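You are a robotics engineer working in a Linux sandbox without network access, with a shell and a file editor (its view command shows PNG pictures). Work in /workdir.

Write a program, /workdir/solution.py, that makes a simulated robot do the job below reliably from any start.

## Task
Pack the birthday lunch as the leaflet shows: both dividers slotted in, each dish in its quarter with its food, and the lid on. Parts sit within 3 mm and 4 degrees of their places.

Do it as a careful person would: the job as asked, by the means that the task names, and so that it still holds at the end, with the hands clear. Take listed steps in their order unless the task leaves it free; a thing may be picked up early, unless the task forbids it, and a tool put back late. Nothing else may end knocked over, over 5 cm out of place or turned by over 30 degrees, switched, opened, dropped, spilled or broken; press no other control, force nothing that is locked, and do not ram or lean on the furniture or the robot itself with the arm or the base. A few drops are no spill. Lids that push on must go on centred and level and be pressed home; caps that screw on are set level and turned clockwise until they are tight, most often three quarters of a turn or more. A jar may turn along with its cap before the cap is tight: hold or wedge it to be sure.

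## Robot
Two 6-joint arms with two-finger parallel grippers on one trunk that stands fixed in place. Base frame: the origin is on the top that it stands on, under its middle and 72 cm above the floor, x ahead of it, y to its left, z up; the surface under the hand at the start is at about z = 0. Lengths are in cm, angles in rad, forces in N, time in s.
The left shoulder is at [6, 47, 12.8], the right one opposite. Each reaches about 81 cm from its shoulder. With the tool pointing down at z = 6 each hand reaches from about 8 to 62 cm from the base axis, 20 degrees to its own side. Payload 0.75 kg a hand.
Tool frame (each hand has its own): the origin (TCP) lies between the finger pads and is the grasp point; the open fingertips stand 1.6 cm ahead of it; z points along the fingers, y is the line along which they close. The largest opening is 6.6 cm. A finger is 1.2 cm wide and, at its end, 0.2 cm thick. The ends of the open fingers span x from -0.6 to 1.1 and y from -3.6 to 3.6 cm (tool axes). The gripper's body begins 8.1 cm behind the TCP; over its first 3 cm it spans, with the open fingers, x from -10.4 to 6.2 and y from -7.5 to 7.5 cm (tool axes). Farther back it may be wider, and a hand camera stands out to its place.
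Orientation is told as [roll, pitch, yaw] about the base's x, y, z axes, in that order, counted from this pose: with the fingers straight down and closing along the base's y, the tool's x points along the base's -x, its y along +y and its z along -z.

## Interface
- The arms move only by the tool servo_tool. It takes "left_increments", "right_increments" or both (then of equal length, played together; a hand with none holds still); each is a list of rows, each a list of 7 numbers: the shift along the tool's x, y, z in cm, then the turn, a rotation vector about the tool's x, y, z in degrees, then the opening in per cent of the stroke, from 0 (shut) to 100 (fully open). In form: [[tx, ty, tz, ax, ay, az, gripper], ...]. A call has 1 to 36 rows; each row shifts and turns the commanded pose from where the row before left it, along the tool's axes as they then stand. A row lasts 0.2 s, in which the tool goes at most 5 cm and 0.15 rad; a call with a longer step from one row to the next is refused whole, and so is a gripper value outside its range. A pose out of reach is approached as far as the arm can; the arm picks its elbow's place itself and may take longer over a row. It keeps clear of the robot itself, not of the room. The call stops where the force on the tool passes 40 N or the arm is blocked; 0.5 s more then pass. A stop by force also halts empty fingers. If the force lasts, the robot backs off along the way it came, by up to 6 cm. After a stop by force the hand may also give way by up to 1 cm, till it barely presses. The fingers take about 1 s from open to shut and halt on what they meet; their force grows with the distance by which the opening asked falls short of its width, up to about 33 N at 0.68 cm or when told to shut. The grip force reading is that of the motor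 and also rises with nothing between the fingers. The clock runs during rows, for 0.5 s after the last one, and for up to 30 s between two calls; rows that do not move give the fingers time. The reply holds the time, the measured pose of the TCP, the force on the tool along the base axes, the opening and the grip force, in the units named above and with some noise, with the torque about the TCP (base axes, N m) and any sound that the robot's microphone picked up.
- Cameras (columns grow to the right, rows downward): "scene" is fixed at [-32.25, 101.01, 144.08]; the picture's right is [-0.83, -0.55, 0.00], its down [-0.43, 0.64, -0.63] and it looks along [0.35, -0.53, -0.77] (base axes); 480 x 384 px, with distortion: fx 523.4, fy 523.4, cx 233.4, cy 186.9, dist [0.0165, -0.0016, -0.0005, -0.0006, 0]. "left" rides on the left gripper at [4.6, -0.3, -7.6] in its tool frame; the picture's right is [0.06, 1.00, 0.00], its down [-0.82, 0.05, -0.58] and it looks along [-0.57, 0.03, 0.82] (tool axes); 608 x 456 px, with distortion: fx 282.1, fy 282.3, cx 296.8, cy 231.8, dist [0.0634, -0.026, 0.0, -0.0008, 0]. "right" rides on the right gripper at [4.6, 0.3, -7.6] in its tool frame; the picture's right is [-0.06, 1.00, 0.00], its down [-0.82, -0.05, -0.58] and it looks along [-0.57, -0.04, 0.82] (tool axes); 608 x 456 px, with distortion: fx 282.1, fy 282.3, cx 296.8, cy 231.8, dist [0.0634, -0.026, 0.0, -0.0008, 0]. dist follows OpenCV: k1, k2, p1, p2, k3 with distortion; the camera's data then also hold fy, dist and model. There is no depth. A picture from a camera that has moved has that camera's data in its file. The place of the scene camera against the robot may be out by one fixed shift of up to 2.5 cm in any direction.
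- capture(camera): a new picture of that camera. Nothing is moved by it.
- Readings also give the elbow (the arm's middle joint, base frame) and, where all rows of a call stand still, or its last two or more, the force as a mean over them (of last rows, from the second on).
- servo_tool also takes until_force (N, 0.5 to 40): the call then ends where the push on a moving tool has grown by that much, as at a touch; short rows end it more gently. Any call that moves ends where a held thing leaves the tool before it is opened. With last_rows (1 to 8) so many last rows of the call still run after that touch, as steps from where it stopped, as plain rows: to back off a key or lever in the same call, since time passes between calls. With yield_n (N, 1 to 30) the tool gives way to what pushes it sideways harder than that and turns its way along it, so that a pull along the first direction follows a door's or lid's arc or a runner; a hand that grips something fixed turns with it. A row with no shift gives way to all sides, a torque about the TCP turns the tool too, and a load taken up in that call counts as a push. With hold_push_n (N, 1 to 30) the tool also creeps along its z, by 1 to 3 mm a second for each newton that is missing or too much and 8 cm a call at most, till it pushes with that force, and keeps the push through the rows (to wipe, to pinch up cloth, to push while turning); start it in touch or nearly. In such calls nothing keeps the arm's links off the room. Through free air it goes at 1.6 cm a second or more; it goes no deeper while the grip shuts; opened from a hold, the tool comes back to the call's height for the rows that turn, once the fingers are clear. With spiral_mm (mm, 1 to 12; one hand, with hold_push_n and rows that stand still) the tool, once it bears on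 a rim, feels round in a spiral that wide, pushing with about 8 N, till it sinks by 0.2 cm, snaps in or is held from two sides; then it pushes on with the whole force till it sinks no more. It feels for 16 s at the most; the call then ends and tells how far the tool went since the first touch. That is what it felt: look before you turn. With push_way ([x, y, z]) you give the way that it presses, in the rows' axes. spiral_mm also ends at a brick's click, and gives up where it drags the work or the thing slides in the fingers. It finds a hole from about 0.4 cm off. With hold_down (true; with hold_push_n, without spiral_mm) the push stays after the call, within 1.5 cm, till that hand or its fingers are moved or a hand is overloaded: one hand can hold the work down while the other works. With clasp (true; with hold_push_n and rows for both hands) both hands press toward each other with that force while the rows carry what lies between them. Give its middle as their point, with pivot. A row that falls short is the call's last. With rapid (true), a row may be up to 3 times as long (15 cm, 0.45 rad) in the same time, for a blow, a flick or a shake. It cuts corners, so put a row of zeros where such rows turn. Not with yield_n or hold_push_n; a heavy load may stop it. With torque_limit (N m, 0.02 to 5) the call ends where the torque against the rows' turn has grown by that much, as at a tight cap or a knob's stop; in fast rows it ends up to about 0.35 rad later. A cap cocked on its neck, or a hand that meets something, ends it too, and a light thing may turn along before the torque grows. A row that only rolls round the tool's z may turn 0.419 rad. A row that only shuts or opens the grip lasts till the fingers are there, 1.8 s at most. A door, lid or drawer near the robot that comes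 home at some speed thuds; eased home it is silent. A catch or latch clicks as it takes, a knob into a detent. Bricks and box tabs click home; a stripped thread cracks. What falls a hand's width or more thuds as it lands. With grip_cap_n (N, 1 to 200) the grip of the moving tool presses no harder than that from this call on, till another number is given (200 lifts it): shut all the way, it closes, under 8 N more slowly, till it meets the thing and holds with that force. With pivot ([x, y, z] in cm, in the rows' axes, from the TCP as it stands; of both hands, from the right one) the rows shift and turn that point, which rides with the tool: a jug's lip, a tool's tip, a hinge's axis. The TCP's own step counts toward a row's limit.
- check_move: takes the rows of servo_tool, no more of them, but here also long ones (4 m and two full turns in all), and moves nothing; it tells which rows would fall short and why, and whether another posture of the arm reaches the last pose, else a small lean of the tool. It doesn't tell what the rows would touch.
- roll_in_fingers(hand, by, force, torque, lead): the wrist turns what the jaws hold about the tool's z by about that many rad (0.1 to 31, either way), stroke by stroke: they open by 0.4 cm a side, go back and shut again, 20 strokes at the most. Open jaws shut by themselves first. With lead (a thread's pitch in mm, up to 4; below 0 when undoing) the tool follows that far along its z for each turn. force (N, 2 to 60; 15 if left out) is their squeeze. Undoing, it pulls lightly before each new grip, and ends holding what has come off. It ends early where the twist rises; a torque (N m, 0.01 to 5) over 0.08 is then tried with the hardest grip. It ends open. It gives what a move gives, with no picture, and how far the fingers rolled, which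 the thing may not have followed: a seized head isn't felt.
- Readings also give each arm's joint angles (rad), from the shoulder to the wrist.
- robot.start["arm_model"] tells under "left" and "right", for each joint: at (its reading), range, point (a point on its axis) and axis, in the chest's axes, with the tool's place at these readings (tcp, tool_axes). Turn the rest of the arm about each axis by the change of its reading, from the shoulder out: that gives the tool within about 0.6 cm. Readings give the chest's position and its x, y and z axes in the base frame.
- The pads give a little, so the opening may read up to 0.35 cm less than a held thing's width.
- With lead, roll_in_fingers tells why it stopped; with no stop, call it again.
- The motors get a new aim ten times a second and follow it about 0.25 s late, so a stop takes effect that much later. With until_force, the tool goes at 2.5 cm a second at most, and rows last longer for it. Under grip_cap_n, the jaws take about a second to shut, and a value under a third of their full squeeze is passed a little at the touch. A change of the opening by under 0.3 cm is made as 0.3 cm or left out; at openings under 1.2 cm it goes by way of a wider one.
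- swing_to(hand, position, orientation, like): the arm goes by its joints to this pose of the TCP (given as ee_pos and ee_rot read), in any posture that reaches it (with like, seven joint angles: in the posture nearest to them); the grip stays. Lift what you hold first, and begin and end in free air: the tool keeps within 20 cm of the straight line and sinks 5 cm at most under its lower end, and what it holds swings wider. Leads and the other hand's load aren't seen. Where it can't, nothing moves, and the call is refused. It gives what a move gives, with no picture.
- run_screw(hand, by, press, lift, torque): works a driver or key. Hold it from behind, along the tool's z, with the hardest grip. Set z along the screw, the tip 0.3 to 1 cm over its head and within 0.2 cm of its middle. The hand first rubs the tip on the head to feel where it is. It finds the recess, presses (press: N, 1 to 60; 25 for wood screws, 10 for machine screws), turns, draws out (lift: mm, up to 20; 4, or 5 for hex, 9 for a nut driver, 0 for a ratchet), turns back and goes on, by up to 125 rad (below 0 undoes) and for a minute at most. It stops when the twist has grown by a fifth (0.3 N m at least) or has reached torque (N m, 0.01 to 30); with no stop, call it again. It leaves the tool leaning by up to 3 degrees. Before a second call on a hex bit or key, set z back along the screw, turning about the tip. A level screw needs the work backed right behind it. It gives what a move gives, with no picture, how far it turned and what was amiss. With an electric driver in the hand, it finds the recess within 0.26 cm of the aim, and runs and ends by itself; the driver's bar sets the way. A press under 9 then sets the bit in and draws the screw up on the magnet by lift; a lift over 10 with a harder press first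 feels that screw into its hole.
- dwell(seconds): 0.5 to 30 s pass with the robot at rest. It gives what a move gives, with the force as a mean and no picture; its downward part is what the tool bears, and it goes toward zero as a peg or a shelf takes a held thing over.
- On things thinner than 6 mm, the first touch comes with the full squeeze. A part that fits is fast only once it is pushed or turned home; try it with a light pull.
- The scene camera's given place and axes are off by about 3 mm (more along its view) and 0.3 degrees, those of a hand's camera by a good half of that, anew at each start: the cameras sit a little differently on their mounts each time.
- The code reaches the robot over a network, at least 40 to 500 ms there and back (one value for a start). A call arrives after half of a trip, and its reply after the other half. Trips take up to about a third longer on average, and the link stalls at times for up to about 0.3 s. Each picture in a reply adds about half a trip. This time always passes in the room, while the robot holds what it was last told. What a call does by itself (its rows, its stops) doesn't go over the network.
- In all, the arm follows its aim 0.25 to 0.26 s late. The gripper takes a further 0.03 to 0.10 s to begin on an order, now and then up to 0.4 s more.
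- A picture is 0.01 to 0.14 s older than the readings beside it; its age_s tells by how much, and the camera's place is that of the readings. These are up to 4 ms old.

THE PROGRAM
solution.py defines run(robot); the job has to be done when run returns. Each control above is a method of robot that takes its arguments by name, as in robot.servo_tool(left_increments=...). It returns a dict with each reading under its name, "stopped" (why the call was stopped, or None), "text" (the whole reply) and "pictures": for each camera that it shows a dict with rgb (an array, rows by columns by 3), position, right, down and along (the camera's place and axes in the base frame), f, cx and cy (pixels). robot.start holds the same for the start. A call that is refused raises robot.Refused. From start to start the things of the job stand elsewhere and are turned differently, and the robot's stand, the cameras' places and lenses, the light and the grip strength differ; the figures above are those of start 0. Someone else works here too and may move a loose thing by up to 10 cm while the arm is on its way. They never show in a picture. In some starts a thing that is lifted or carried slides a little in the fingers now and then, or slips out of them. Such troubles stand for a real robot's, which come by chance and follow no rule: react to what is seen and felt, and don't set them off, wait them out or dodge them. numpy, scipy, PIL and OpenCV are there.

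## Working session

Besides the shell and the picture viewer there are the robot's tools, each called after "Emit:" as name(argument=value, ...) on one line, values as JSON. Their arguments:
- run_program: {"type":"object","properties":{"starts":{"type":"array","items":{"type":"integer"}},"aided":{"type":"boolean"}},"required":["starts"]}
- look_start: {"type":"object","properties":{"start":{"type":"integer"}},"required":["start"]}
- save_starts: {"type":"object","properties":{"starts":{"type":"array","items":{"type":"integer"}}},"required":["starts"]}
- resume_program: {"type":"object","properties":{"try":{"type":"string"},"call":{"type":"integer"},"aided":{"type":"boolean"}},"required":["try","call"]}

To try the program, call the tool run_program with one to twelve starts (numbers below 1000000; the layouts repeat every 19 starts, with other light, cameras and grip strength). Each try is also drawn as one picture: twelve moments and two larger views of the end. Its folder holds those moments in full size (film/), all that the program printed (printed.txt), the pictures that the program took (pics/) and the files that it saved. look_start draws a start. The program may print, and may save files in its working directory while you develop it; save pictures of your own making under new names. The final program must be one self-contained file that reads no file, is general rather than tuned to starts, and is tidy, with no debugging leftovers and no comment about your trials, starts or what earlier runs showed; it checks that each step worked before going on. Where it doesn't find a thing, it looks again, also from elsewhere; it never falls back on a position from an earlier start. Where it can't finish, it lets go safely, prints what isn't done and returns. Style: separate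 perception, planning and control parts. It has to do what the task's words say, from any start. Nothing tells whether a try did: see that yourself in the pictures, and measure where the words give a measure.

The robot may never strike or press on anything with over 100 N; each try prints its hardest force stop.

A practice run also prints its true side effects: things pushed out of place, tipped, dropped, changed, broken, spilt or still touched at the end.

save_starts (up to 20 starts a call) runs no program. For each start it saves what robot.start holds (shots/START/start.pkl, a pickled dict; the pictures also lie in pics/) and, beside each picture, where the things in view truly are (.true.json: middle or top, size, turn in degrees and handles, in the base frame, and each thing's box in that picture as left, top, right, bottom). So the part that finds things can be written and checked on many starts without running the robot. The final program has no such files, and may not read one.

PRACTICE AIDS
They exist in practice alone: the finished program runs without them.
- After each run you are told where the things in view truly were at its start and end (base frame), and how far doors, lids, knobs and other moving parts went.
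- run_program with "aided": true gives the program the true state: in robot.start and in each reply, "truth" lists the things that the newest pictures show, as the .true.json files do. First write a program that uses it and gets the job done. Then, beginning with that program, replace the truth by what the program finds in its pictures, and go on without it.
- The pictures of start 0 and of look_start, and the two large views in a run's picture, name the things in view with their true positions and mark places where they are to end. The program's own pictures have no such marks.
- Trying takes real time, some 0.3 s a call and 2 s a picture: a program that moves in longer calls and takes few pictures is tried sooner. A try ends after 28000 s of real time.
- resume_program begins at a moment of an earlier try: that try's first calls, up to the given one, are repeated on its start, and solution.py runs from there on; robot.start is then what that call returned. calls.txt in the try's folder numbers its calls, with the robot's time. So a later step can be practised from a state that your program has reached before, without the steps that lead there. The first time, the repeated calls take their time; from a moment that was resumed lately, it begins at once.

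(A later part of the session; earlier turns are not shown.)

```bash
cd /workdir && cat src/e_world.py src/g_arm.py
```

```text
LYING_LEVEL = 0.6
BARE_STRIP = 15.8   # up to this far ahead, the table is the robot's own
FOUND = 0.5
SURE = 0.78
RESTINGS = [turn((np.pi / 2, 0, 0)), turn((0, np.pi / 2, 0)), turn((np.pi, 0, 0))]


def levelled(kind, place):
    """The pose without its tilt, with the thing's middle kept."""
    return pose(apply(place, kind.middle), turn(yaw_of(place) * UP)) @ pose(-kind.middle)


def other_attitudes(kind, upright):
    """Poses of a thing that leans or lies on another face, about where an upright one would be."""
    middle = apply(upright, kind.middle)
    for angle in np.arange(0, 360, 45) * DEG:
        yield pose(middle + 0.3 * UP, turn(24 * DEG * heading(angle)) @ upright[:3, :3]) @ pose(-kind.middle)
    for resting, angle in itertools.product(RESTINGS, np.arange(0, 360, 30) * DEG):
        rise = np.ptp(kind.box @ resting[2]) / 2 - kind.middle[2]
        yield pose(middle + rise * UP, turn(angle * UP) @ upright[:3, :3] @ resting) @ pose(-kind.middle)


class World:
    """Where the case and the things are, as far as the pictures have shown."""

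    def __init__(self, calibration):
        self.calibration, self.things, self.case_known = calibration, leaflet_steps(), False
        self.stands = []
        self.fixtures = [(Solid((4.5, 4.5), 70, 4.5), pose()), (Solid((6, 6), 6, 6), pose())]
        for arm in calibration.kinematics.values():
            self.fixtures.append((Solid((10.5, 10.5), 22, 10.5), pose(arm.shoulder * (1, 1, 0))))

    # ---- what is known

    @property
    def case(self):
        return self.calibration.case

    def place(self, thing):
        return thing.place if thing.packed is None else self.case @ thing.packed

    def in_case(self, point, margin=0.0):
        return bool(np.all(np.abs(apply(inverse(self.case), point)[:2]) - margin < CASE_INNER))

    def note(self, thing, place, trust):
        thing.place, thing.trust, thing.packed = place, trust, None
        if place is not None:
            thing.last = place
            thing.packed = inverse(self.case) @ place if self.in_case(apply(place, thing.kind.middle)) else None

    def note_stands(self):
        """Takes the table round the loose things to be covered by the stand and the board that they came on."""
        for thing in self.things[:-1]:
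            if thing.place is not None:
                half = (13, 3.5) if thing.kind.seat == "slot" else (7, 7) if thing.kind.is_food else (12, 12)
                self.stands.append((Solid(half, 9, half[1]), flat_pose(*thing.place[:2, 3], -1, yaw_of(thing.place))))

    def is_bare(self, points):
        """Whether the table itself lies under all these points."""
        outside = points[points[:, 0] > BARE_STRIP]
        return all(np.all(solid.distance(apply(inverse(place), outside)) > 0) for solid, place in self.stands)

    def goal(self, thing):
        """A thing's goal in the case's frame. Food goes halfway with a dish that is a little off."""
        if thing.dish is None or thing.dish.packed is None:
            return thing.goal
        return shifted(thing.goal, (thing.dish.packed - thing.dish.goal)[:3, 3] * (0.5, 0.5, 0))

    def miss(self, thing):
        """How far a thing is from its goal: sideways, in height, in its turn and in its tilt."""
        if thing.packed is None:
            return np.full(4, np.inf)
        off = inverse(self.goal(thing)) @ thing.packed
        turned = abs(wrap(yaw_of(off), thing.kind.repeat)) if thing.kind.repeat else 0.0
        return np.array([length(off[:2, 3]), abs(off[2, 3]), turned, tilt_of(off)])

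    def clearance(self, points, without=None):
        """How far each point is from all that is known, up to 3 cm."""
        solids = self.fixtures + [(solid, self.case) for solid in CASE.solids if self.case_known]
        solids += [(solid, self.place(thing)) for thing in self.things for solid in thing.kind.solids
                   if thing is not without and thing.place is not None]
        flat = points.reshape(-1, 3)
        gaps, low, high = np.full(len(flat), 3.0), flat.min(0) - 3, flat.max(0) + 3
        for solid, place in solids:
            box = apply(place, solid.box)
            if np.all(box.max(0) > low) and np.all(box.min(0) < high):
                near = np.flatnonzero(flat[:, 2] < box[:, 2].max() + 3)
                gaps[near] = np.minimum(gaps[near], solid.distance(apply(inverse(place), flat[near])))
        return gaps.reshape(points.shape[:-1])

    def screen(self, thing):
        """A test for which points the other things hide from an eye."""
        def blocked(points, eye):
            rays = points[:, None] + unit(eye - points)[:, None] * np.arange(0.5, 7, 0.33)[:, None]
            return self.clearance(rays, thing).min(1) < 0.04
        return blocked

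    # ---- the case

    def case_guesses(self, view):
        """Places of the case that a picture suggests, turned as the leaflet's reader sees it."""
        for _, guess in spot(CASE, view, 0.0, 2):
            sighting = fit(CASE, [view], guess, (2, 2, 0.6, 0.05, 0.05, 0.2), (20, 12, 7, 4, 3))
            yaw = wrap(yaw_of(sighting.place) + np.pi / 2, np.pi) - np.pi / 2
            yield Sighting(flat_pose(*sighting.place[:2, 3], 0, yaw), sighting.score, sighting.seen)

    def find_case(self, views):
        """Takes the likeliest place of the case from some pictures. The leaflet leans behind it."""
        best = max((guess for view in views for guess in self.case_guesses(view)), key=lambda s: s.score * s.seen)
        self.calibration.loosen_case(3.0, 0.15, best.place)
        if not self.case_known:
            foot = pose((best.place[0, 3] + 18, best.place[1, 3] + 1, 0), turn((0, 28 * DEG, 0)))
            self.fixtures.append((Solid((10, 24), 32), foot @ pose((10, 0, 0))))
        self.case_known = True

    def register(self, view):
        """Ties the hand that took a picture to the case's rim in it. Tells whether that worked."""
        return self.calibration.register(view, (guess.place for guess in self.case_guesses(view)))

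    # ---- the things

    def taken(self, thing, place):
        """The other thing that is known to be at this place, if there is one."""
        middle = apply(place, thing.kind.middle)
        for other in self.things:
            if other is not thing and other.place is not None and other.kind.is_food == thing.kind.is_food:
                same = other.kind is thing.kind or other.packed is None
                if same and other.kind.solids[0].filled.distance(apply(inverse(self.place(other)), middle)) < 0.6:
                    return other
        return None

    def take_in(self, view, without=None):
        """Notes the loose things that a picture shows, and doubts those that it should show."""
        spread, reaches = (1, 1, 0.3, 0.03, 0.03, 0.3), (7, 4, 3, 2)
        loose = [thing for thing in self.things if thing.packed is None and thing is not without]
        for thing in loose:
            if thing.place is not None and view.sees(view.project(apply(thing.place, thing.kind.middle[None])))[0]:
                sighting = fit(thing.kind, [view], thing.place, spread, (12, *reaches), self.screen(thing))
                if sighting.seen > 0.7 and sighting.score > FOUND:
                    self.note(thing, sighting.place, sighting.score)
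                elif sighting.seen > 0.7:
                    thing.trust *= 0.7
        for kind in dict.fromkeys(thing.kind for thing in loose):
            for likeness, guess in spot(kind, view, LYING_LEVEL):
                if likeness > 0.25 and not self.in_case(guess[:3, 3], 1.5):
                    sighting = fit(kind, [view], guess, spread, reaches)
                    weakest = min((thing for thing in loose if thing.kind is kind), key=lambda t: t.trust)
                    self.offer(weakest, sighting.place, sighting.score * min(1, sighting.seen / 0.8))

    def offer(self, thing, place, trust):
        """Notes a thing at a place, unless it or another thing there is known better."""
        other = self.taken(thing, place)
        if self.in_case(place[:3, 3], 1.5):
            return
        if trust > max(FOUND, thing.trust + 0.05) and (other is None or other.kind is not thing.kind):
            if other is None or trust > other.trust + 0.05:
                self.claim(thing, place, trust)

    def claim(self, thing, place, trust):
        other = self.taken(thing, place)
        if other is not None and other.packed is None:
            self.note(other, None, 0.0)
        self.note(thing, place, trust)

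    def locate(self, thing, views):
        """The best sighting of a thing in some pictures, however it lies."""
        kind, expected, blocked = thing.kind, self.place(thing), self.screen(thing)

        def merit(sighting):
            middle = apply(sighting.place, kind.middle)
            other = self.taken(thing, sighting.place)
            if other is not None and other.packed is not None or any(length(middle - p) < 2 for p in thing.not_at):
                return 0.0
            if self.in_case(middle, 1.5) and (kind.seat == "slot" or not thing.carries):
                return 0.0
            moved = expected is None or length(middle - apply(expected, kind.middle)) > 2
            doubts = 0.04 * moved + 0.03 * tilt_of(sighting.place) + (0.35 * other.trust if other else 0)
            return sighting.score * min(1, sighting.seen / 0.5) - doubts

        def close_fit(seed):
            return fit(self.looks(kind, seed), views, seed, (1, 1, 0.5, 0.15, 0.15, 0.3), (14, 9, 6, 4, 3, 2, 2), blocked)

        spots = [place for likeness, place in spot(kind, views[0], LYING_LEVEL) if likeness > 0.12]
        known = (thing.last, thing.origin) if expected is None else (expected,)
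        seeds = spots + [place for place in known if place is not None]
        best = max(map(close_fit, seeds), key=merit, default=Sighting(pose(), 0.0, 0.0))
        if merit(best) < SURE:
            rough = [fit(kind, views[:1], seed, (1, 1, 0.3, 0.15, 0.15, 0.3), (10, 6, 4, 3))
                     for place in spots[:2] for seed in other_attitudes(kind, place)]
            best = max([best] + [close_fit(s.place) for s in sorted(rough, key=merit)[-4:]], key=merit)
        if merit(best) < FOUND - 0.05:
            return None
        if tilt_of(best.place) < 16 * DEG:
            best = self.at_rest(thing, views, best)
        if kind.marks is not None:
            best.place = facing_by_marks(kind, views, best.place)
        return best

    def at_rest(self, thing, views, sighting):
        """A sighting made upright and set on one of the known levels, if the pictures allow that."""
        upright = levelled(thing.kind, sighting.place)
        ray = views[0].eye - apply(upright, thing.kind.middle)

        def on_level(level, doubt):
            seed = shifted(upright, ray * (level - upright[2, 3]) / ray[2])
            return fit(self.looks(thing.kind, seed), views, seed, (0.5, 0.5, doubt, 0.003, 0.003, 0.1),
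                       (10, 6, 3, 2, 2), self.screen(thing))

        levels = {CASE_FLOOR, thing.goal[2, 3]} if self.in_case(upright[:3, 3]) else {0, BOARD_HEIGHT}
        resting = max((on_level(level, 0.02) for level in levels), key=lambda option: option.score)
        if resting.score > 0.8 * sighting.score and abs(resting.place[2, 3] - upright[2, 3]) < 1.2:
            return resting
        return on_level(upright[2, 3], 0.3) if tilt_of(sighting.place) < 6 * DEG else sighting

    def locate_seated(self, thing, views):
        """The sighting of a divider that stands in the case or of the lid that lies on it."""
        place = self.place(thing)
        spread = (0.02, 0.8, 0.8, 0.003, 0.06, 0.06) if thing.kind.seat == "slot" else (1, 1, 0.8, 0.06, 0.06, 0.06)
        best = max((fit(self.looks(thing.kind, place), views, place @ pose((0, aside, 0)), spread, (9, 6, 4, 3, 2, 2), frame=place)
                    for aside in (0, 0.9, -0.9)), key=lambda sighting: sighting.score)
        return best if best.score > FOUND - 0.1 else None

    def looks(self, kind, place):
        return kind.in_case if kind.in_case and self.in_case(place[:3, 3]) else kind

    def confirm(self, thing, view, doubt):
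        """Finds a thing anew near its place, just before it is taken. A divider's ends are out of sight then."""
        place = self.place(thing)
        spread = (0.01 if thing.kind.seat == "slot" else doubt, doubt, 0.03, 0.005, 0.005, doubt / 8)
        sighting = fit(self.looks(thing.kind, place), [view], place, spread, (14, 8, 5, 3, 2, 2), self.screen(thing),
                       place @ pose(thing.kind.middle))
        if sighting.score < 0.5 * thing.trust:
            raise Trouble(f"the {thing.name} is no longer where it was")
        self.note(thing, sighting.place, thing.trust)
        return sighting


def seen_in_hand(kind, view, held):
    """A held thing's pose in the tool frame, from a picture and the pose that it is thought to
    have, and whether it has slid from there. A divider shows edge on, and the lid merges with the
    case: of these the picture tells no more than whether they have slid."""
    def attempt(seed, spread):
        return fit(kind, [view], view.tool @ seed, spread, (18, 10, 6, 4, 3, 2, 2), frame=view.tool @ pose(PAD))

    along = 0.03 if kind.seat == "slot" else 0.16
    aside, roll, spin = (0.06, 0.1, 0.03) if kind.hangs_by_wall else (0.04, 0.004, 0.012)
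    firm = attempt(held, (along, aside, 0.05, roll, 0.006, spin))
    slid = max((attempt(pose(PAD + drop * UP, turn((0, swing * DEG, 0))) @ pose(-PAD) @ held,
                        (2 * along, aside, 0.4, roll, 0.05, spin))
                for drop in (0.3, 1.0, 1.7) for swing in (0, 6, -6)), key=lambda sighting: sighting.score)
    gone = length(apply(slid.place, kind.box) - apply(firm.place, kind.box)).max()
    plainly = slid.score > max(firm.score + 0.25, FOUND) or slid.score > max(firm.score + 0.04, 0.85)
    if plainly and gone > (0.1 if kind.seat == "plain" else 0.5):
        return inverse(view.tool) @ slid.place, True
    return (inverse(view.tool) @ firm.place if kind.seat == "plain" and firm.score > 0.4 else held), False


# =====================================================================================
# Control
# =====================================================================================

def read_pose(reading, hand):
    axes = Rotation.from_euler("xyz", reading[f"{hand}_ee_rot"]).as_matrix() @ FINGERS_DOWN
    return pose(reading[f"{hand}_ee_pos"], axes)


def picture_pose(picture):
    axes = np.c_[picture["right"], picture["down"], picture["along"]]
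    return pose(picture["position"], Rotation.from_matrix(axes).as_matrix())


class Arm:
    """Moves one hand to true poses, making up for the joints' friction, and takes its pictures."""

    # By how much a joint's aim has to lead it, going down and going up, at a usual load.
    LEADS = np.array([[-1.5, -20, -6, -4, -4.5, -2], [1.5, 7, 5, 4, 4.5, 2]]) * 1e-3
    # Steps smaller than these are not worth trying: the joints stick and slip by more.
    SMALLEST = np.array([0.5, 1, 1, 4, 1.5, 3]) * 1e-3
    NIMBLE = np.array([True, False, False, False, True, True])

    def __init__(self, robot, hand, calibration):
        self.robot, self.hand, self.calibration = robot, hand, calibration
        self.kinematics = calibration.kinematics[hand]
        self.q = self.kinematics.at
        self.take(robot.start)
        self.aim, self.lead = self.kinematics.forward(self.q), np.zeros(6)
        self.leads, self.in_step = self.LEADS.copy(), False
        self.opening = 100.0
        self.given_mount = self.mount = inverse(read_pose(robot.start, hand)) @ picture_pose(robot.start["pictures"][hand])
        self.last_view_q = self.q

    # ---- readings

    def take(self, reading):
        self.reading = reading
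        angles = np.array(reading[f"{self.hand}_joint angles"])[self.kinematics.used]
        self.q = self.kinematics.refine(angles, read_pose(reading, self.hand))

    @property
    def tool(self):
        return self.true_pose(self.q)

    def true_pose(self, q):
        return self.calibration.tool(self.hand, q)

    @property
    def camera(self):
        """The camera's place in the tool frame."""
        return self.mount[:3, 3]

    @property
    def width(self):
        return self.reading[f"{self.hand}_grip_width"]

    @property
    def force(self):
        return np.array(self.reading[f"{self.hand}_ft_force"])

    def look(self):
        picture = self.robot.capture(camera=self.hand)["pictures"][self.hand]
        self.q = self.kinematics.refine(self.q, picture_pose(picture) @ inverse(self.given_mount))
        self.calibration.arm_moved(self.hand, np.abs(self.q - self.last_view_q).max())
        self.last_view_q = self.q
        return View(picture, self.hand, self.q, self.tool, self.mount, self.width)

    # ---- moves

    def load(self, q):
        """How the friction at q compares with that at a usual load."""
        usual = np.array([0, 6.5, 3.0, 0, 0, 0])
        return np.where(usual > 0, (1 + np.abs(self.kinematics.weight_torques(q))) / (1 + usual), 1)

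    def lead_for(self, q, way):
        """The lead of each joint that is to go one way (+1 or -1); those at 0 keep theirs."""
        return np.where(way == 0, self.lead, np.where(way > 0, self.leads[1], self.leads[0]) * self.load(q))

    def resting_lead(self):
        """The leads at which shoulder and elbow stop creeping, and the other joints stay as they are."""
        kept = self.kinematics.refine(self.q + self.lead, self.aim) - self.q
        return np.where(self.NIMBLE, kept, self.leads.mean(0) * self.load(self.q))

    def send(self, aims, then_open=None, **options):
        """Plays commanded poses, and then perhaps a new opening. Returns why the robot stopped, or None."""
        rows, starts = [], []
        for aim in aims:
            step = inverse(self.aim) @ aim
            shift, spin = step[:3, 3], turn_vector(step[:3, :3])
            count = int(max(length(shift) / 4.9, length(spin) / 0.145)) + 1
            for k in range(count):
                starts.append(self.aim @ pose(shift * k / count, turn(spin * k / count)))
                rows.append([*(turn(-spin * k / count) @ shift / count), *(spin / count / DEG), self.opening])
            self.aim = aim
        if then_open is not None:
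            self.opening = then_open
            rows, starts = rows + [[0] * 6 + [then_open]] * 2, starts + [self.aim] * 2
        for first in range(0, len(rows), 36):
            chunk = [[float(value) for value in row] for row in rows[first:first + 36]]
            try:
                self.take(self.robot.servo_tool(**{f"{self.hand}_increments": chunk}, **options))
            except self.robot.Refused as refusal:
                self.aim = starts[first]
                raise Trouble(f"a move was refused: {refusal}") from refusal
            stopped = self.reading["stopped"]
            if stopped:
                self.aim, self.in_step = self.aim_after_stop(stopped, starts[first:], chunk), False
                self.lead = self.kinematics.refine(self.q, self.aim) - self.q
                return stopped
        return None

    def aim_after_stop(self, reason, starts, rows):
        measured = read_pose(self.reading, self.hand)
        if "row's line" not in reason:
            return measured
        index = int(reason.split("row ")[1].split()[0].rstrip(":")) - 1
        shift, spin = np.array(rows[index][:3]), np.array(rows[index][3:6]) * DEG
        share = apply(inverse(starts[index]), measured[:3, 3]) @ shift / max(shift @ shift, 1e-9)
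        return starts[index] @ pose(shift * share, turn(spin * np.clip(share, 0, 1)))

    def synchronise(self):
        """Makes the commanded pose known exactly. The hand has to be in free air."""
        angles = Rotation.from_matrix(self.aim[:3, :3] @ FINGERS_DOWN).as_euler("xyz")
        with suppress(self.robot.Refused):
            self.take(self.robot.swing_to(hand=self.hand, position=self.aim[:3, 3].tolist(),
                                          orientation=angles.tolist()))
            self.in_step = True

    def follow(self, joints, rest=0, **options):
        """Goes through joint angles, one row each. Tells whether a touch that was felt for ended it."""
        aims, anchor, way = [], self.q.copy(), np.zeros(6)
        for q in joints:
            moving = np.abs(q - anchor) > np.maximum(self.SMALLEST, 2e-3)
            way[moving], anchor[moving] = np.sign(q - anchor)[moving], q[moving]
            self.lead = self.lead_for(q, way)
            aims.append(self.kinematics.forward(q + self.lead))
        before = self.q
        stopped = self.send(aims + aims[-1:] * rest, **options)
        if stopped and "until_force" in options and "row's line" in stopped:
            return True
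        if stopped:
            raise Trouble(f"the {self.hand} arm stopped: {stopped}")
        if np.abs(joints[-1] - self.q).max() > 0.15:
            self.aim, self.lead, self.in_step = read_pose(self.reading, self.hand), np.zeros(6), False
            raise Trouble(f"the {self.hand} arm did not follow its path")
        if "until_force" not in options:
            self.learn(joints[-1], way * (np.abs(joints[-1] - before) > 0.01), 0.4)
        return False

    def learn(self, wanted, way, gain):
        short = np.clip(wanted - self.q, -0.012, 0.012) / self.load(self.q)
        for row, sign in enumerate((-1, 1)):
            self.leads[row] += np.where(way == sign, gain * short, 0)
        self.leads = np.clip(self.leads, self.LEADS - 0.02, self.LEADS + 0.02)

    def move(self, target, speed=3.0, rest=0, **options):
        return self.follow(self.kinematics.line(self.q, target, speed, self.true_pose), rest, **options)

    def trace(self, targets):
        """Goes through some poses that lie close together."""
        joints = [self.q]
        for target in targets:
            joints.append(self.kinematics.solve(target, joints[-1], self.true_pose))
        self.follow(np.array(joints[1:]))

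    def settle(self, target, aside=0.06, height=0.12, spin=0.8 * DEG, tilt=1.2 * DEG, tries=10):
        """Corrects the pose in small steps till the pads are within some tolerances of the target.
        Once height and tilt are good, shoulder and elbow rest, since they stick the most."""
        for _ in range(tries):
            error = step_between(self.tool @ pose(PAD), target @ pose(PAD))
            rough = abs(error[2]) > height or length(error[3:5]) > tilt
            if not rough and length(error[:2]) < aside and abs(error[5]) < spin:
                return True
            jacobian = self.kinematics.jacobian(self.q)
            jacobian[:3] += np.cross(jacobian[3:].T, self.tool[:3, :3] @ PAD).T
            used = np.ones(6, bool) if rough else self.NIMBLE
            weights = np.array([1, 1, 1, 15, 15, 15] if rough else [1, 1, 0.3, 2, 2, 15])
            change = np.zeros(6)
            change[used] = np.linalg.lstsq(jacobian[:, used] * weights[:, None], error * weights, rcond=1e-4)[0]
            change *= np.abs(change) > self.SMALLEST
            wanted, way = self.q + change, np.sign(change)
            self.lead = np.where(way == 0, self.resting_lead(), self.lead_for(wanted, way))
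            stopped = self.send([self.kinematics.forward(wanted + self.lead)] * 2)
            if stopped:
                raise Trouble(f"the {self.hand} arm stopped: {stopped}")
            self.learn(wanted, way, 0.3)
        return False

    def grip(self, width, force=None):
        """Lets the arm rest and sets the opening; a force caps the squeeze from now on."""
        self.lead = self.resting_lead()
        self.send([self.kinematics.forward(self.q + self.lead)], np.clip(100 * width / FULL_OPENING, 0, 100),
                  **({"grip_cap_n": force} if force else {}))

    def open(self):
        """Opens the fingers fully in the course of the next move."""
        self.opening = 100.0
```

```bash
cd /workdir && cat src/f_plan.py src/f_kin.py
```

```text
CRUISE = CASE_HEIGHT + 1.7
FULL_OPENING = 6.6
SIDES = {"left": 1, "right": -1}

# Points on the outside of one finger (with the jaws shut) and of the hand's body.
FINGER_POINTS = np.array([(x, y, FINGERTIP - h) for h in np.r_[0:4:0.3, 4.4:8:0.8] for x, y in (
    (-0.2 - 0.353 * h, 0.09 * h), (-0.2 - 0.353 * h, min(0.15 + 0.39 * h, 2.8)), (0.33, min(0.25 + 0.4 * h, 2.8)),
    (0.85 + 0.21 * h, min(0.32 + 0.4 * h, 2.8)), (0.85 + 0.21 * h, 0.09 * h))])
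BODY_POINTS = np.array([(x, y, z) for z in (-8.1, -12.0) for xs, ys in (
    (np.linspace(-10.4, 6.2, 8), (-3, 3)), ((-3, 3), (-7.5, -5, 5, 7.5))) for x in xs for y in ys])

# Directions in the tool frame along which a camera sees past the fingers.
ONE_SIGHT = np.array([[-0.25, 0, 1]])
STEREO_SIGHTS = np.array([[-0.14, -0.2, 1], [-0.36, 0.2, 1]])

# Points of the table to search over on the left, and spots where a thing may be put down on its way.
LOOKOUTS = ((14, 14), (29, 12), (34, 36), (42, 14), (22, 34), (22, 58), (40, 56), (8, 26))
RELAY_SPOTS = [(x, side * y) for x, y in ((11.5, 0), (11.5, 5), (11.5, 10), (11.5, 18), (9, 9), (18, 0), (25, 0), (32, 0),
                                         (37, 0), (18, 7), (25, 7), (35, 6), (9, 13)) for side in (1, -1) if y or side > 0]
RELAY_COST = 5.0


def hand_points(tools, openings):
    """Points on the fingers and the body, for each of some poses and openings."""
    finger = FINGER_POINTS + np.multiply.outer(np.broadcast_to(openings, len(tools)), (0, 0.5, 0))[:, None]
    points = np.hstack([finger, finger * (1, -1, 1), np.tile(BODY_POINTS, (len(tools), 1, 1))])
    return points @ tools[:, :3, :3].transpose(0, 2, 1) + tools[:, None, :3, 3]


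@cache
def holds_of(kind):
    """The ways to hold a kind of thing: the tool's poses in its frame, their widths and costs."""
    pitches = np.r_[0, 6, -6, 12, -12, 18, -18, 25, -25, 35, -35, 45, -45, 55, -55] * DEG
    ways = []
    for grip, flip, pitch in itertools.product(kind.grips, (np.pi / 2, -np.pi / 2), pitches):
        axes = turn(grip.lean * np.cross(UP, heading(grip.closing))) @ hand_axes(grip.closing + flip, pitch)
        ways.append((pose(grip.point, axes) @ pose(-PAD), grip.width, grip.cost))
    return [np.array(column) for column in zip(*ways)]


@dataclass
class Leg:
    """One carry of a thing."""
    hand: str
    hold: np.ndarray   # the tool's pose in the thing's frame
    width: float
    end: np.ndarray    # where the thing is set down: in the case's frame if that is its goal
    to_goal: bool
    cost: float


class Planner:
    """Chooses hands, holds, viewpoints and ways through the air."""

    def __init__(self, world):
        self.world, self.kinematics = world, world.calibration.kinematics

    # ---- ways

    @staticmethod
    def parking(hand):
        return pose((27, 44 * SIDES[hand], 16), hand_axes(0))

    @staticmethod
    def aloft(tool, load=()):
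        """The pose, raised till the hand and the points of its load pass over everything."""
        lowest = apply(tool, np.vstack([FINGER_POINTS, BODY_POINTS, *load]))[:, 2].min()
        return raised(tool, max(CRUISE - lowest, 0))

    def crossing(self, hand, q, target, load=()):
        """Joint angles that take the tool to the target through free air: in a straight line,
        else joint by joint, in a bow that leads up or away from the trunk."""
        arm, forward = self.kinematics[hand], partial(self.world.calibration.tool, hand)
        speed = 3.0 if len(load) else 4.5
        ways = [partial(arm.line, q, target, speed, forward)]
        ways += [partial(arm.bow, q, target, speed, forward, up, out) for out in (0, 0.4) for up in (0.1, 0.25, 0.45)]
        for way in ways:
            with suppress(Trouble):
                joints = way()
                points = np.array([apply(forward(row), np.vstack([FINGER_POINTS[:5], BODY_POINTS, *load]))
                                   for row in (q, *joints)])
                gaps = np.minimum(self.world.clearance(points), points[..., 2] - CRUISE + 1.5).min(1)
                if gaps.min() > min(0.5, gaps[0] - 0.2, gaps[-1] - 0.2):
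                    return joints
        raise Trouble("there is no free way to a pose")

    # ---- viewpoints

    def viewpoints(self, hand, camera, point, distance, sights, yaw, along=None):
        """Tool poses from which the camera sees a point along each of the sights, with a yaw near the
        given one. A long thing's heading may be given: it is to lie across the picture."""
        yaws, pitches = (grid.ravel() for grid in np.meshgrid(np.arange(0, 360, 15) * DEG, np.arange(-30, 65, 7) * DEG))
        axes = np.array([hand_axes(*angles) for angles in zip(yaws, pitches)])
        steepness = -(axes @ unit(sights.mean(0)))[:, 2]
        cost = 14 * (1 - steepness) + 0.5 * (1 - np.cos(yaws - yaw))
        if along is not None:
            cost += 4 * np.cos(yaws - along) ** 2
        options = []
        for sight in unit(sights):
            tools = np.tile(np.eye(4), (len(axes), 1, 1))
            tools[:, :3, :3], tools[:, :3, 3] = axes, point - axes @ (distance * sight + camera)
            points = hand_points(tools, FULL_OPENING)
            tools[:, 2, 3] += np.maximum(CRUISE - points[..., 2].min(1), 0)
            gaps = self.world.clearance(hand_points(tools, FULL_OPENING)).min(1)
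            cost += np.where(gaps > 0.8, 0.4 * self.kinematics[hand].strain(tools) + 0.5 * np.maximum(1.7 - gaps, 0), np.inf)
            options.append(tools)
        return [tools[cost.argmin()] for tools in options], cost.min()

    def rim_standpoint(self, view, tool, least_rise):
        """A pose near the given one from which the camera sees sides of the case's rim of both
        directions, past what hides parts of the given view."""
        shifts = np.array(list(itertools.product(range(-8, 9, 2), range(-8, 9, 2), (least_rise, least_rise + 3))))
        tools, rim = np.array([shifted(tool, shift) for shift in shifts]), apply(self.world.case, RIM_POINTS)
        seen = view.sees(view.lens(np.array([apply(inverse(tool @ view.mount), rim) for tool in tools])),
                         cv2.dilate(view.hidden, np.ones((25, 25))))
        fewest = np.minimum(*(seen[:, RIM_AXES == axis].sum(1) for axis in (0, 1)))
        cost = 0.7 * length(shifts) - np.minimum(fewest, 28) + self.kinematics[view.hand].strain(tools)
        cost[self.world.clearance(hand_points(tools, view.width)).min(1) < 1] = np.inf
        return tools[cost.argmin()] if np.isfinite(cost.min()) else tool

    # ---- holds

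    def room(self, thing, place, tools, openings):
        """The least gap between the hand and all else, for some poses of the tool at a thing."""
        points = hand_points(tools, openings)
        gaps = np.minimum(self.world.clearance(points, thing), points[..., 2] - BOARD_HEIGHT + 0.1)
        body = apply(inverse(place), points[:, -len(BODY_POINTS):])
        return np.min([gaps.min(1)] + [solid.distance(body).min(1) for solid in thing.kind.solids], 0)

    def opening(self, thing, place, leg):
        """The opening that keeps the fingers as far from the thing as from its neighbours."""
        gaps = np.arange(0.2, 0.85, 0.05)
        openings = np.minimum(leg.width + 2 * gaps, FULL_OPENING)
        room = self.room(thing, place, np.tile(place @ leg.hold, (len(gaps), 1, 1)), openings)
        return openings[np.argmax((room >= np.minimum(gaps, room[0] - 0.01)) * gaps)]

    def efforts(self, hand, thing, place, usable):
        """For each usable hold, how awkward it is to take a thing or let it go at a place."""
        holds, widths, _ = holds_of(thing.kind)
        tools = place @ holds
        high = tools.copy()
        high[:, 2, 3] += max(CRUISE - place[2, 3], 0)
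        lean = np.arccos(np.clip(-tools[:, 2, 2], -1, 1))
        cost = np.maximum(self.kinematics[hand].strain(tools), self.kinematics[hand].strain(high))
        cost = np.where(usable & (lean < 62 * DEG), cost + (lean / (24 * DEG)) ** 2, np.inf)
        chosen = np.flatnonzero(np.isfinite(cost))
        if len(chosen):
            room = self.room(thing, place, tools[chosen], widths[chosen] + 0.4)
            cost[chosen] += np.where(room > -0.25, 16 * np.maximum(0.45 - room, 0) ** 2, np.inf)
        return cost

    def next_leg(self, thing, active, shake=0.0):
        """The next carry on a thing's cheapest way to its goal: straight there, or to a spot
        where it can be taken anew. Shake varies the choice after a failure."""
        holds, widths, costs = holds_of(thing.kind)
        costs = costs + shake * np.random.default_rng(thing.tries).random(len(costs))
        every, place = np.ones(len(holds), bool), self.world.place(thing)
        goals = [self.world.goal(thing) @ flat_pose(0, 0, 0, yaw) for yaw in thing.kind.like_turns]
        takes = {hand: self.efforts(hand, thing, place, every) + costs + 0.3 * (hand != active) for hand in SIDES}
        puts = {hand: np.array([self.efforts(hand, thing, self.world.case @ goal, every) for goal in goals])
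                for hand in SIDES}
        legs = []
        for hand in SIDES:
            total = takes[hand] + puts[hand]
            goal, k = np.unravel_index(total.argmin(), total.shape)
            legs.append(Leg(hand, holds[k], widths[k], goals[goal], True, total.min()))
        if min(leg.cost for leg in legs) > RELAY_COST:
            for relay in self.relays(thing):
                there = {hand: self.efforts(hand, thing, relay, every) for hand in SIDES}
                rest = min((there[hand] + costs + puts[hand].min(0)).min() for hand in SIDES)
                for hand in SIDES:
                    k = (takes[hand] + there[hand]).argmin()
                    cost = takes[hand][k] + there[hand][k] + rest + RELAY_COST
                    legs.append(Leg(hand, holds[k], widths[k], relay, False, cost))
        best = min(legs, key=lambda leg: leg.cost)
        if not np.isfinite(best.cost):
            raise Trouble(f"no hand can take the {thing.name} as it lies")
        return best

    def refuge(self, thing, leg):
        """A leg that ends a carry early: on the bare table, or where the thing lay before."""
        same = np.abs(holds_of(thing.kind)[0] - leg.hold).max((1, 2)) < 1e-6
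        spots = [(relay @ flat_pose(0, 0, 0, yaw), 1) for relay in self.relays(thing) for yaw in thing.kind.like_turns[:5]]
        spots.append((thing.origin, 50 * (tilt_of(thing.origin) > 6 * DEG or thing.kind.seat == "slot")))
        costs = [self.efforts(leg.hand, thing, spot, same).min() + extra for spot, extra in spots]
        order = np.argsort(costs + 3 * np.random.default_rng(thing.tries).random(len(costs)) * (not leg.to_goal))
        return replace(leg, end=spots[order[0]][0] if np.isfinite(min(costs)) else thing.origin, to_goal=False)

    def relays(self, thing):
        """Upright poses that touch nothing, at the first few spots of bare table that have room."""
        outline = np.vstack([np.linspace(a, b, 12) for a, b in itertools.combinations(thing.kind.box, 2)])

        def has_room(relay):
            points = apply(relay, outline)
            return self.world.is_bare(points) and self.world.clearance(points, thing).min() > 1

        yaws = np.arange(0, thing.kind.repeat or 0.1, 30 * DEG)
        by_spot = ([*filter(has_room, (flat_pose(x, y, 0, yaw) for yaw in yaws))] for x, y in RELAY_SPOTS)
        return itertools.chain(*itertools.islice(filter(len, by_spot), 8))


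# =====================================================================================
# Planning
# =====================================================================================

class Kinematics:
    """The six joints of one arm, as the robot describes them."""

    def __init__(self, model, chest):
        self.used = [i for i, axis in enumerate(model["axis"]) if any(axis)]
        self.at = np.array(model["at"])[self.used]
        self.limits = np.array(model["range"])[self.used]
        self.axes = unit(np.array(model["axis"])[self.used])
        self.points = np.array(model["point"])[self.used] + chest
        axes = Rotation.from_matrix(np.array(model["tool_axes"]).T).as_matrix()
        self.tool = pose(np.array(model["tcp"]) + chest, axes)
        self.shoulder = self.points[1]
        self.wrist_back = length(self.tool[:3, 3] - self.points[4])
        self.upper_arm = length(self.points[2] - self.points[1])
        self.forearm = length(self.points[4] - self.points[2])

    def chain(self, q):
        """The tool's pose, and the joints' axes and points."""
        link, axes, points = np.eye(4), np.zeros((6, 3)), np.zeros((6, 3))
        for j in range(6):
            axes[j], points[j] = link[:3, :3] @ self.axes[j], apply(link, self.points[j])
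            spin = turn(self.axes[j] * (q[j] - self.at[j]))
            link = link @ pose(self.points[j] - spin @ self.points[j], spin)
        return link @ self.tool, axes, points

    def forward(self, q):
        return self.chain(q)[0]

    def jacobian(self, q):
        tool, axes, points = self.chain(q)
        return np.vstack([np.cross(axes, tool[:3, 3] - points).T, axes.T])

    def weight_torques(self, q):
        """Rough torques (N m) of the arm's own weight about its joints."""
        tool, axes, points = self.chain(q)
        masses = np.array([0, 0.8, 0.32, 0.41, 0, 0.8])
        middles = (points + np.vstack([points[1:], tool[:3, 3]])) / 2
        levers = [masses[j:] @ (middles[j:] - points[j]) for j in range(6)]
        return (np.cross(levers, -0.0981 * UP) * axes).sum(1)

    def solve(self, target, q, forward):
        """Joint angles near q that bring the tool to the target."""
        q = np.array(q, float)
        for _ in range(30):
            error = step_between(forward(q), target)
            if length(error[:3]) < 2e-3 and length(error[3:]) < 5e-5:
                return q
            change = np.linalg.lstsq(self.jacobian(q), error, rcond=1e-5)[0]
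            q += change * min(1, 0.4 / np.abs(change).max())
        raise Trouble("a pose is out of reach")

    def line(self, q, target, speed, forward):
        """Joint angles along a straight line to the target, speed cm apart. The hand turns about
        the vertical, the way round that its wrist allows."""
        start = forward(q)
        short_way = wrap(np.arctan2(target[1, 1], target[0, 1]) - np.arctan2(start[1, 1], start[0, 1]))
        step = step_between(start, pose(target[:3, 3], turn(-short_way * UP) @ target[:3, :3]))
        for spin in (short_way, short_way - np.copysign(2 * np.pi, short_way)):
            count = int(max(length(step[:3]) / speed, (length(step[3:]) + abs(spin)) / 0.135)) + 1
            joints = [q]
            for share in np.arange(1, count + 1) / count:
                between = nudged(nudged(start, step * share), np.r_[0, 0, 0, 0, 0, spin * share])
                joints.append(self.solve(between, joints[-1], forward))
            if self.can_follow(np.array(joints)):
                return np.array(joints[1:])
        raise Trouble("a move would take a joint past its limit")

    def bow(self, q, target, speed, forward, up, out):
        """Joint angles that lead evenly to the target's usual posture, but for a bow up and out."""
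        change = wrap(self.solve(target, self.at, forward)) - q
        count = int(np.max((np.abs(change) + 3 * up) * (60, 50, 50, 30, 30, 30)) / speed) + 2
        share = np.linspace(0, 1, count + 1)
        joints = q + np.outer(share, change) + np.outer(np.sin(np.pi * share), (-out, -up, 0, 0, up / 2, 0))
        if not self.can_follow(joints):
            raise Trouble("a move would take a joint past its limit")
        return joints[1:]

    def can_follow(self, joints):
        within = (joints[1:] > self.limits[:, 0] + 0.02) & (joints[1:] < self.limits[:, 1] - 0.02)
        return np.all(within) and np.abs(np.diff(joints, axis=0)).max() < 0.4

    def refine(self, q, tool):
        """Read joint angles, made finer by the tool's read pose."""
        weights = np.array([100, 100, 100, 2000, 2000, 2000])
        jacobian = self.jacobian(q) * weights[:, None]
        error = step_between(self.forward(q), tool) * weights
        return q + np.linalg.solve(jacobian.T @ jacobian + 100 ** 2 * np.eye(6), jacobian.T @ error)

    def strain(self, tools):
        """How awkward each of some poses is for the arm; infinite for those it cannot take."""
        wrist = tools[:, :3, 3] - self.wrist_back * tools[:, :3, 2] - self.shoulder
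        stretch, radius = length(wrist), length(wrist[:, :2])
        at_wrist = (self.forearm ** 2 + stretch ** 2 - self.upper_arm ** 2) / (2 * self.forearm * stretch)
        slope = np.arctan2(wrist[:, 2], radius) - np.arccos(np.clip(at_wrist, -1, 1))
        forearm = np.c_[unit(wrist[:, :2]) * np.cos(slope)[:, None], np.sin(slope)]
        bend = np.arccos(np.clip((forearm * tools[:, :3, 2]).sum(1), -1, 1))
        roll = np.arccos(np.clip((unit(np.cross(forearm, tools[:, :3, 2])) * tools[:, :3, 1]).sum(1), -1, 1))
        spare = self.upper_arm + self.forearm - stretch
        margins = np.array([(spare - 1.3) / 4.5, (radius - 13.5) / 5, (bend - 0.3) / 0.3,
                            (self.limits[4, 1] - 0.12 - bend) / 0.3, (self.limits[5, 1] - 0.2 - roll) / 0.4])
        return np.where(margins.min(0) > 0, 2.5 * (np.maximum(1 - margins, 0) ** 2).sum(0), np.inf)
```

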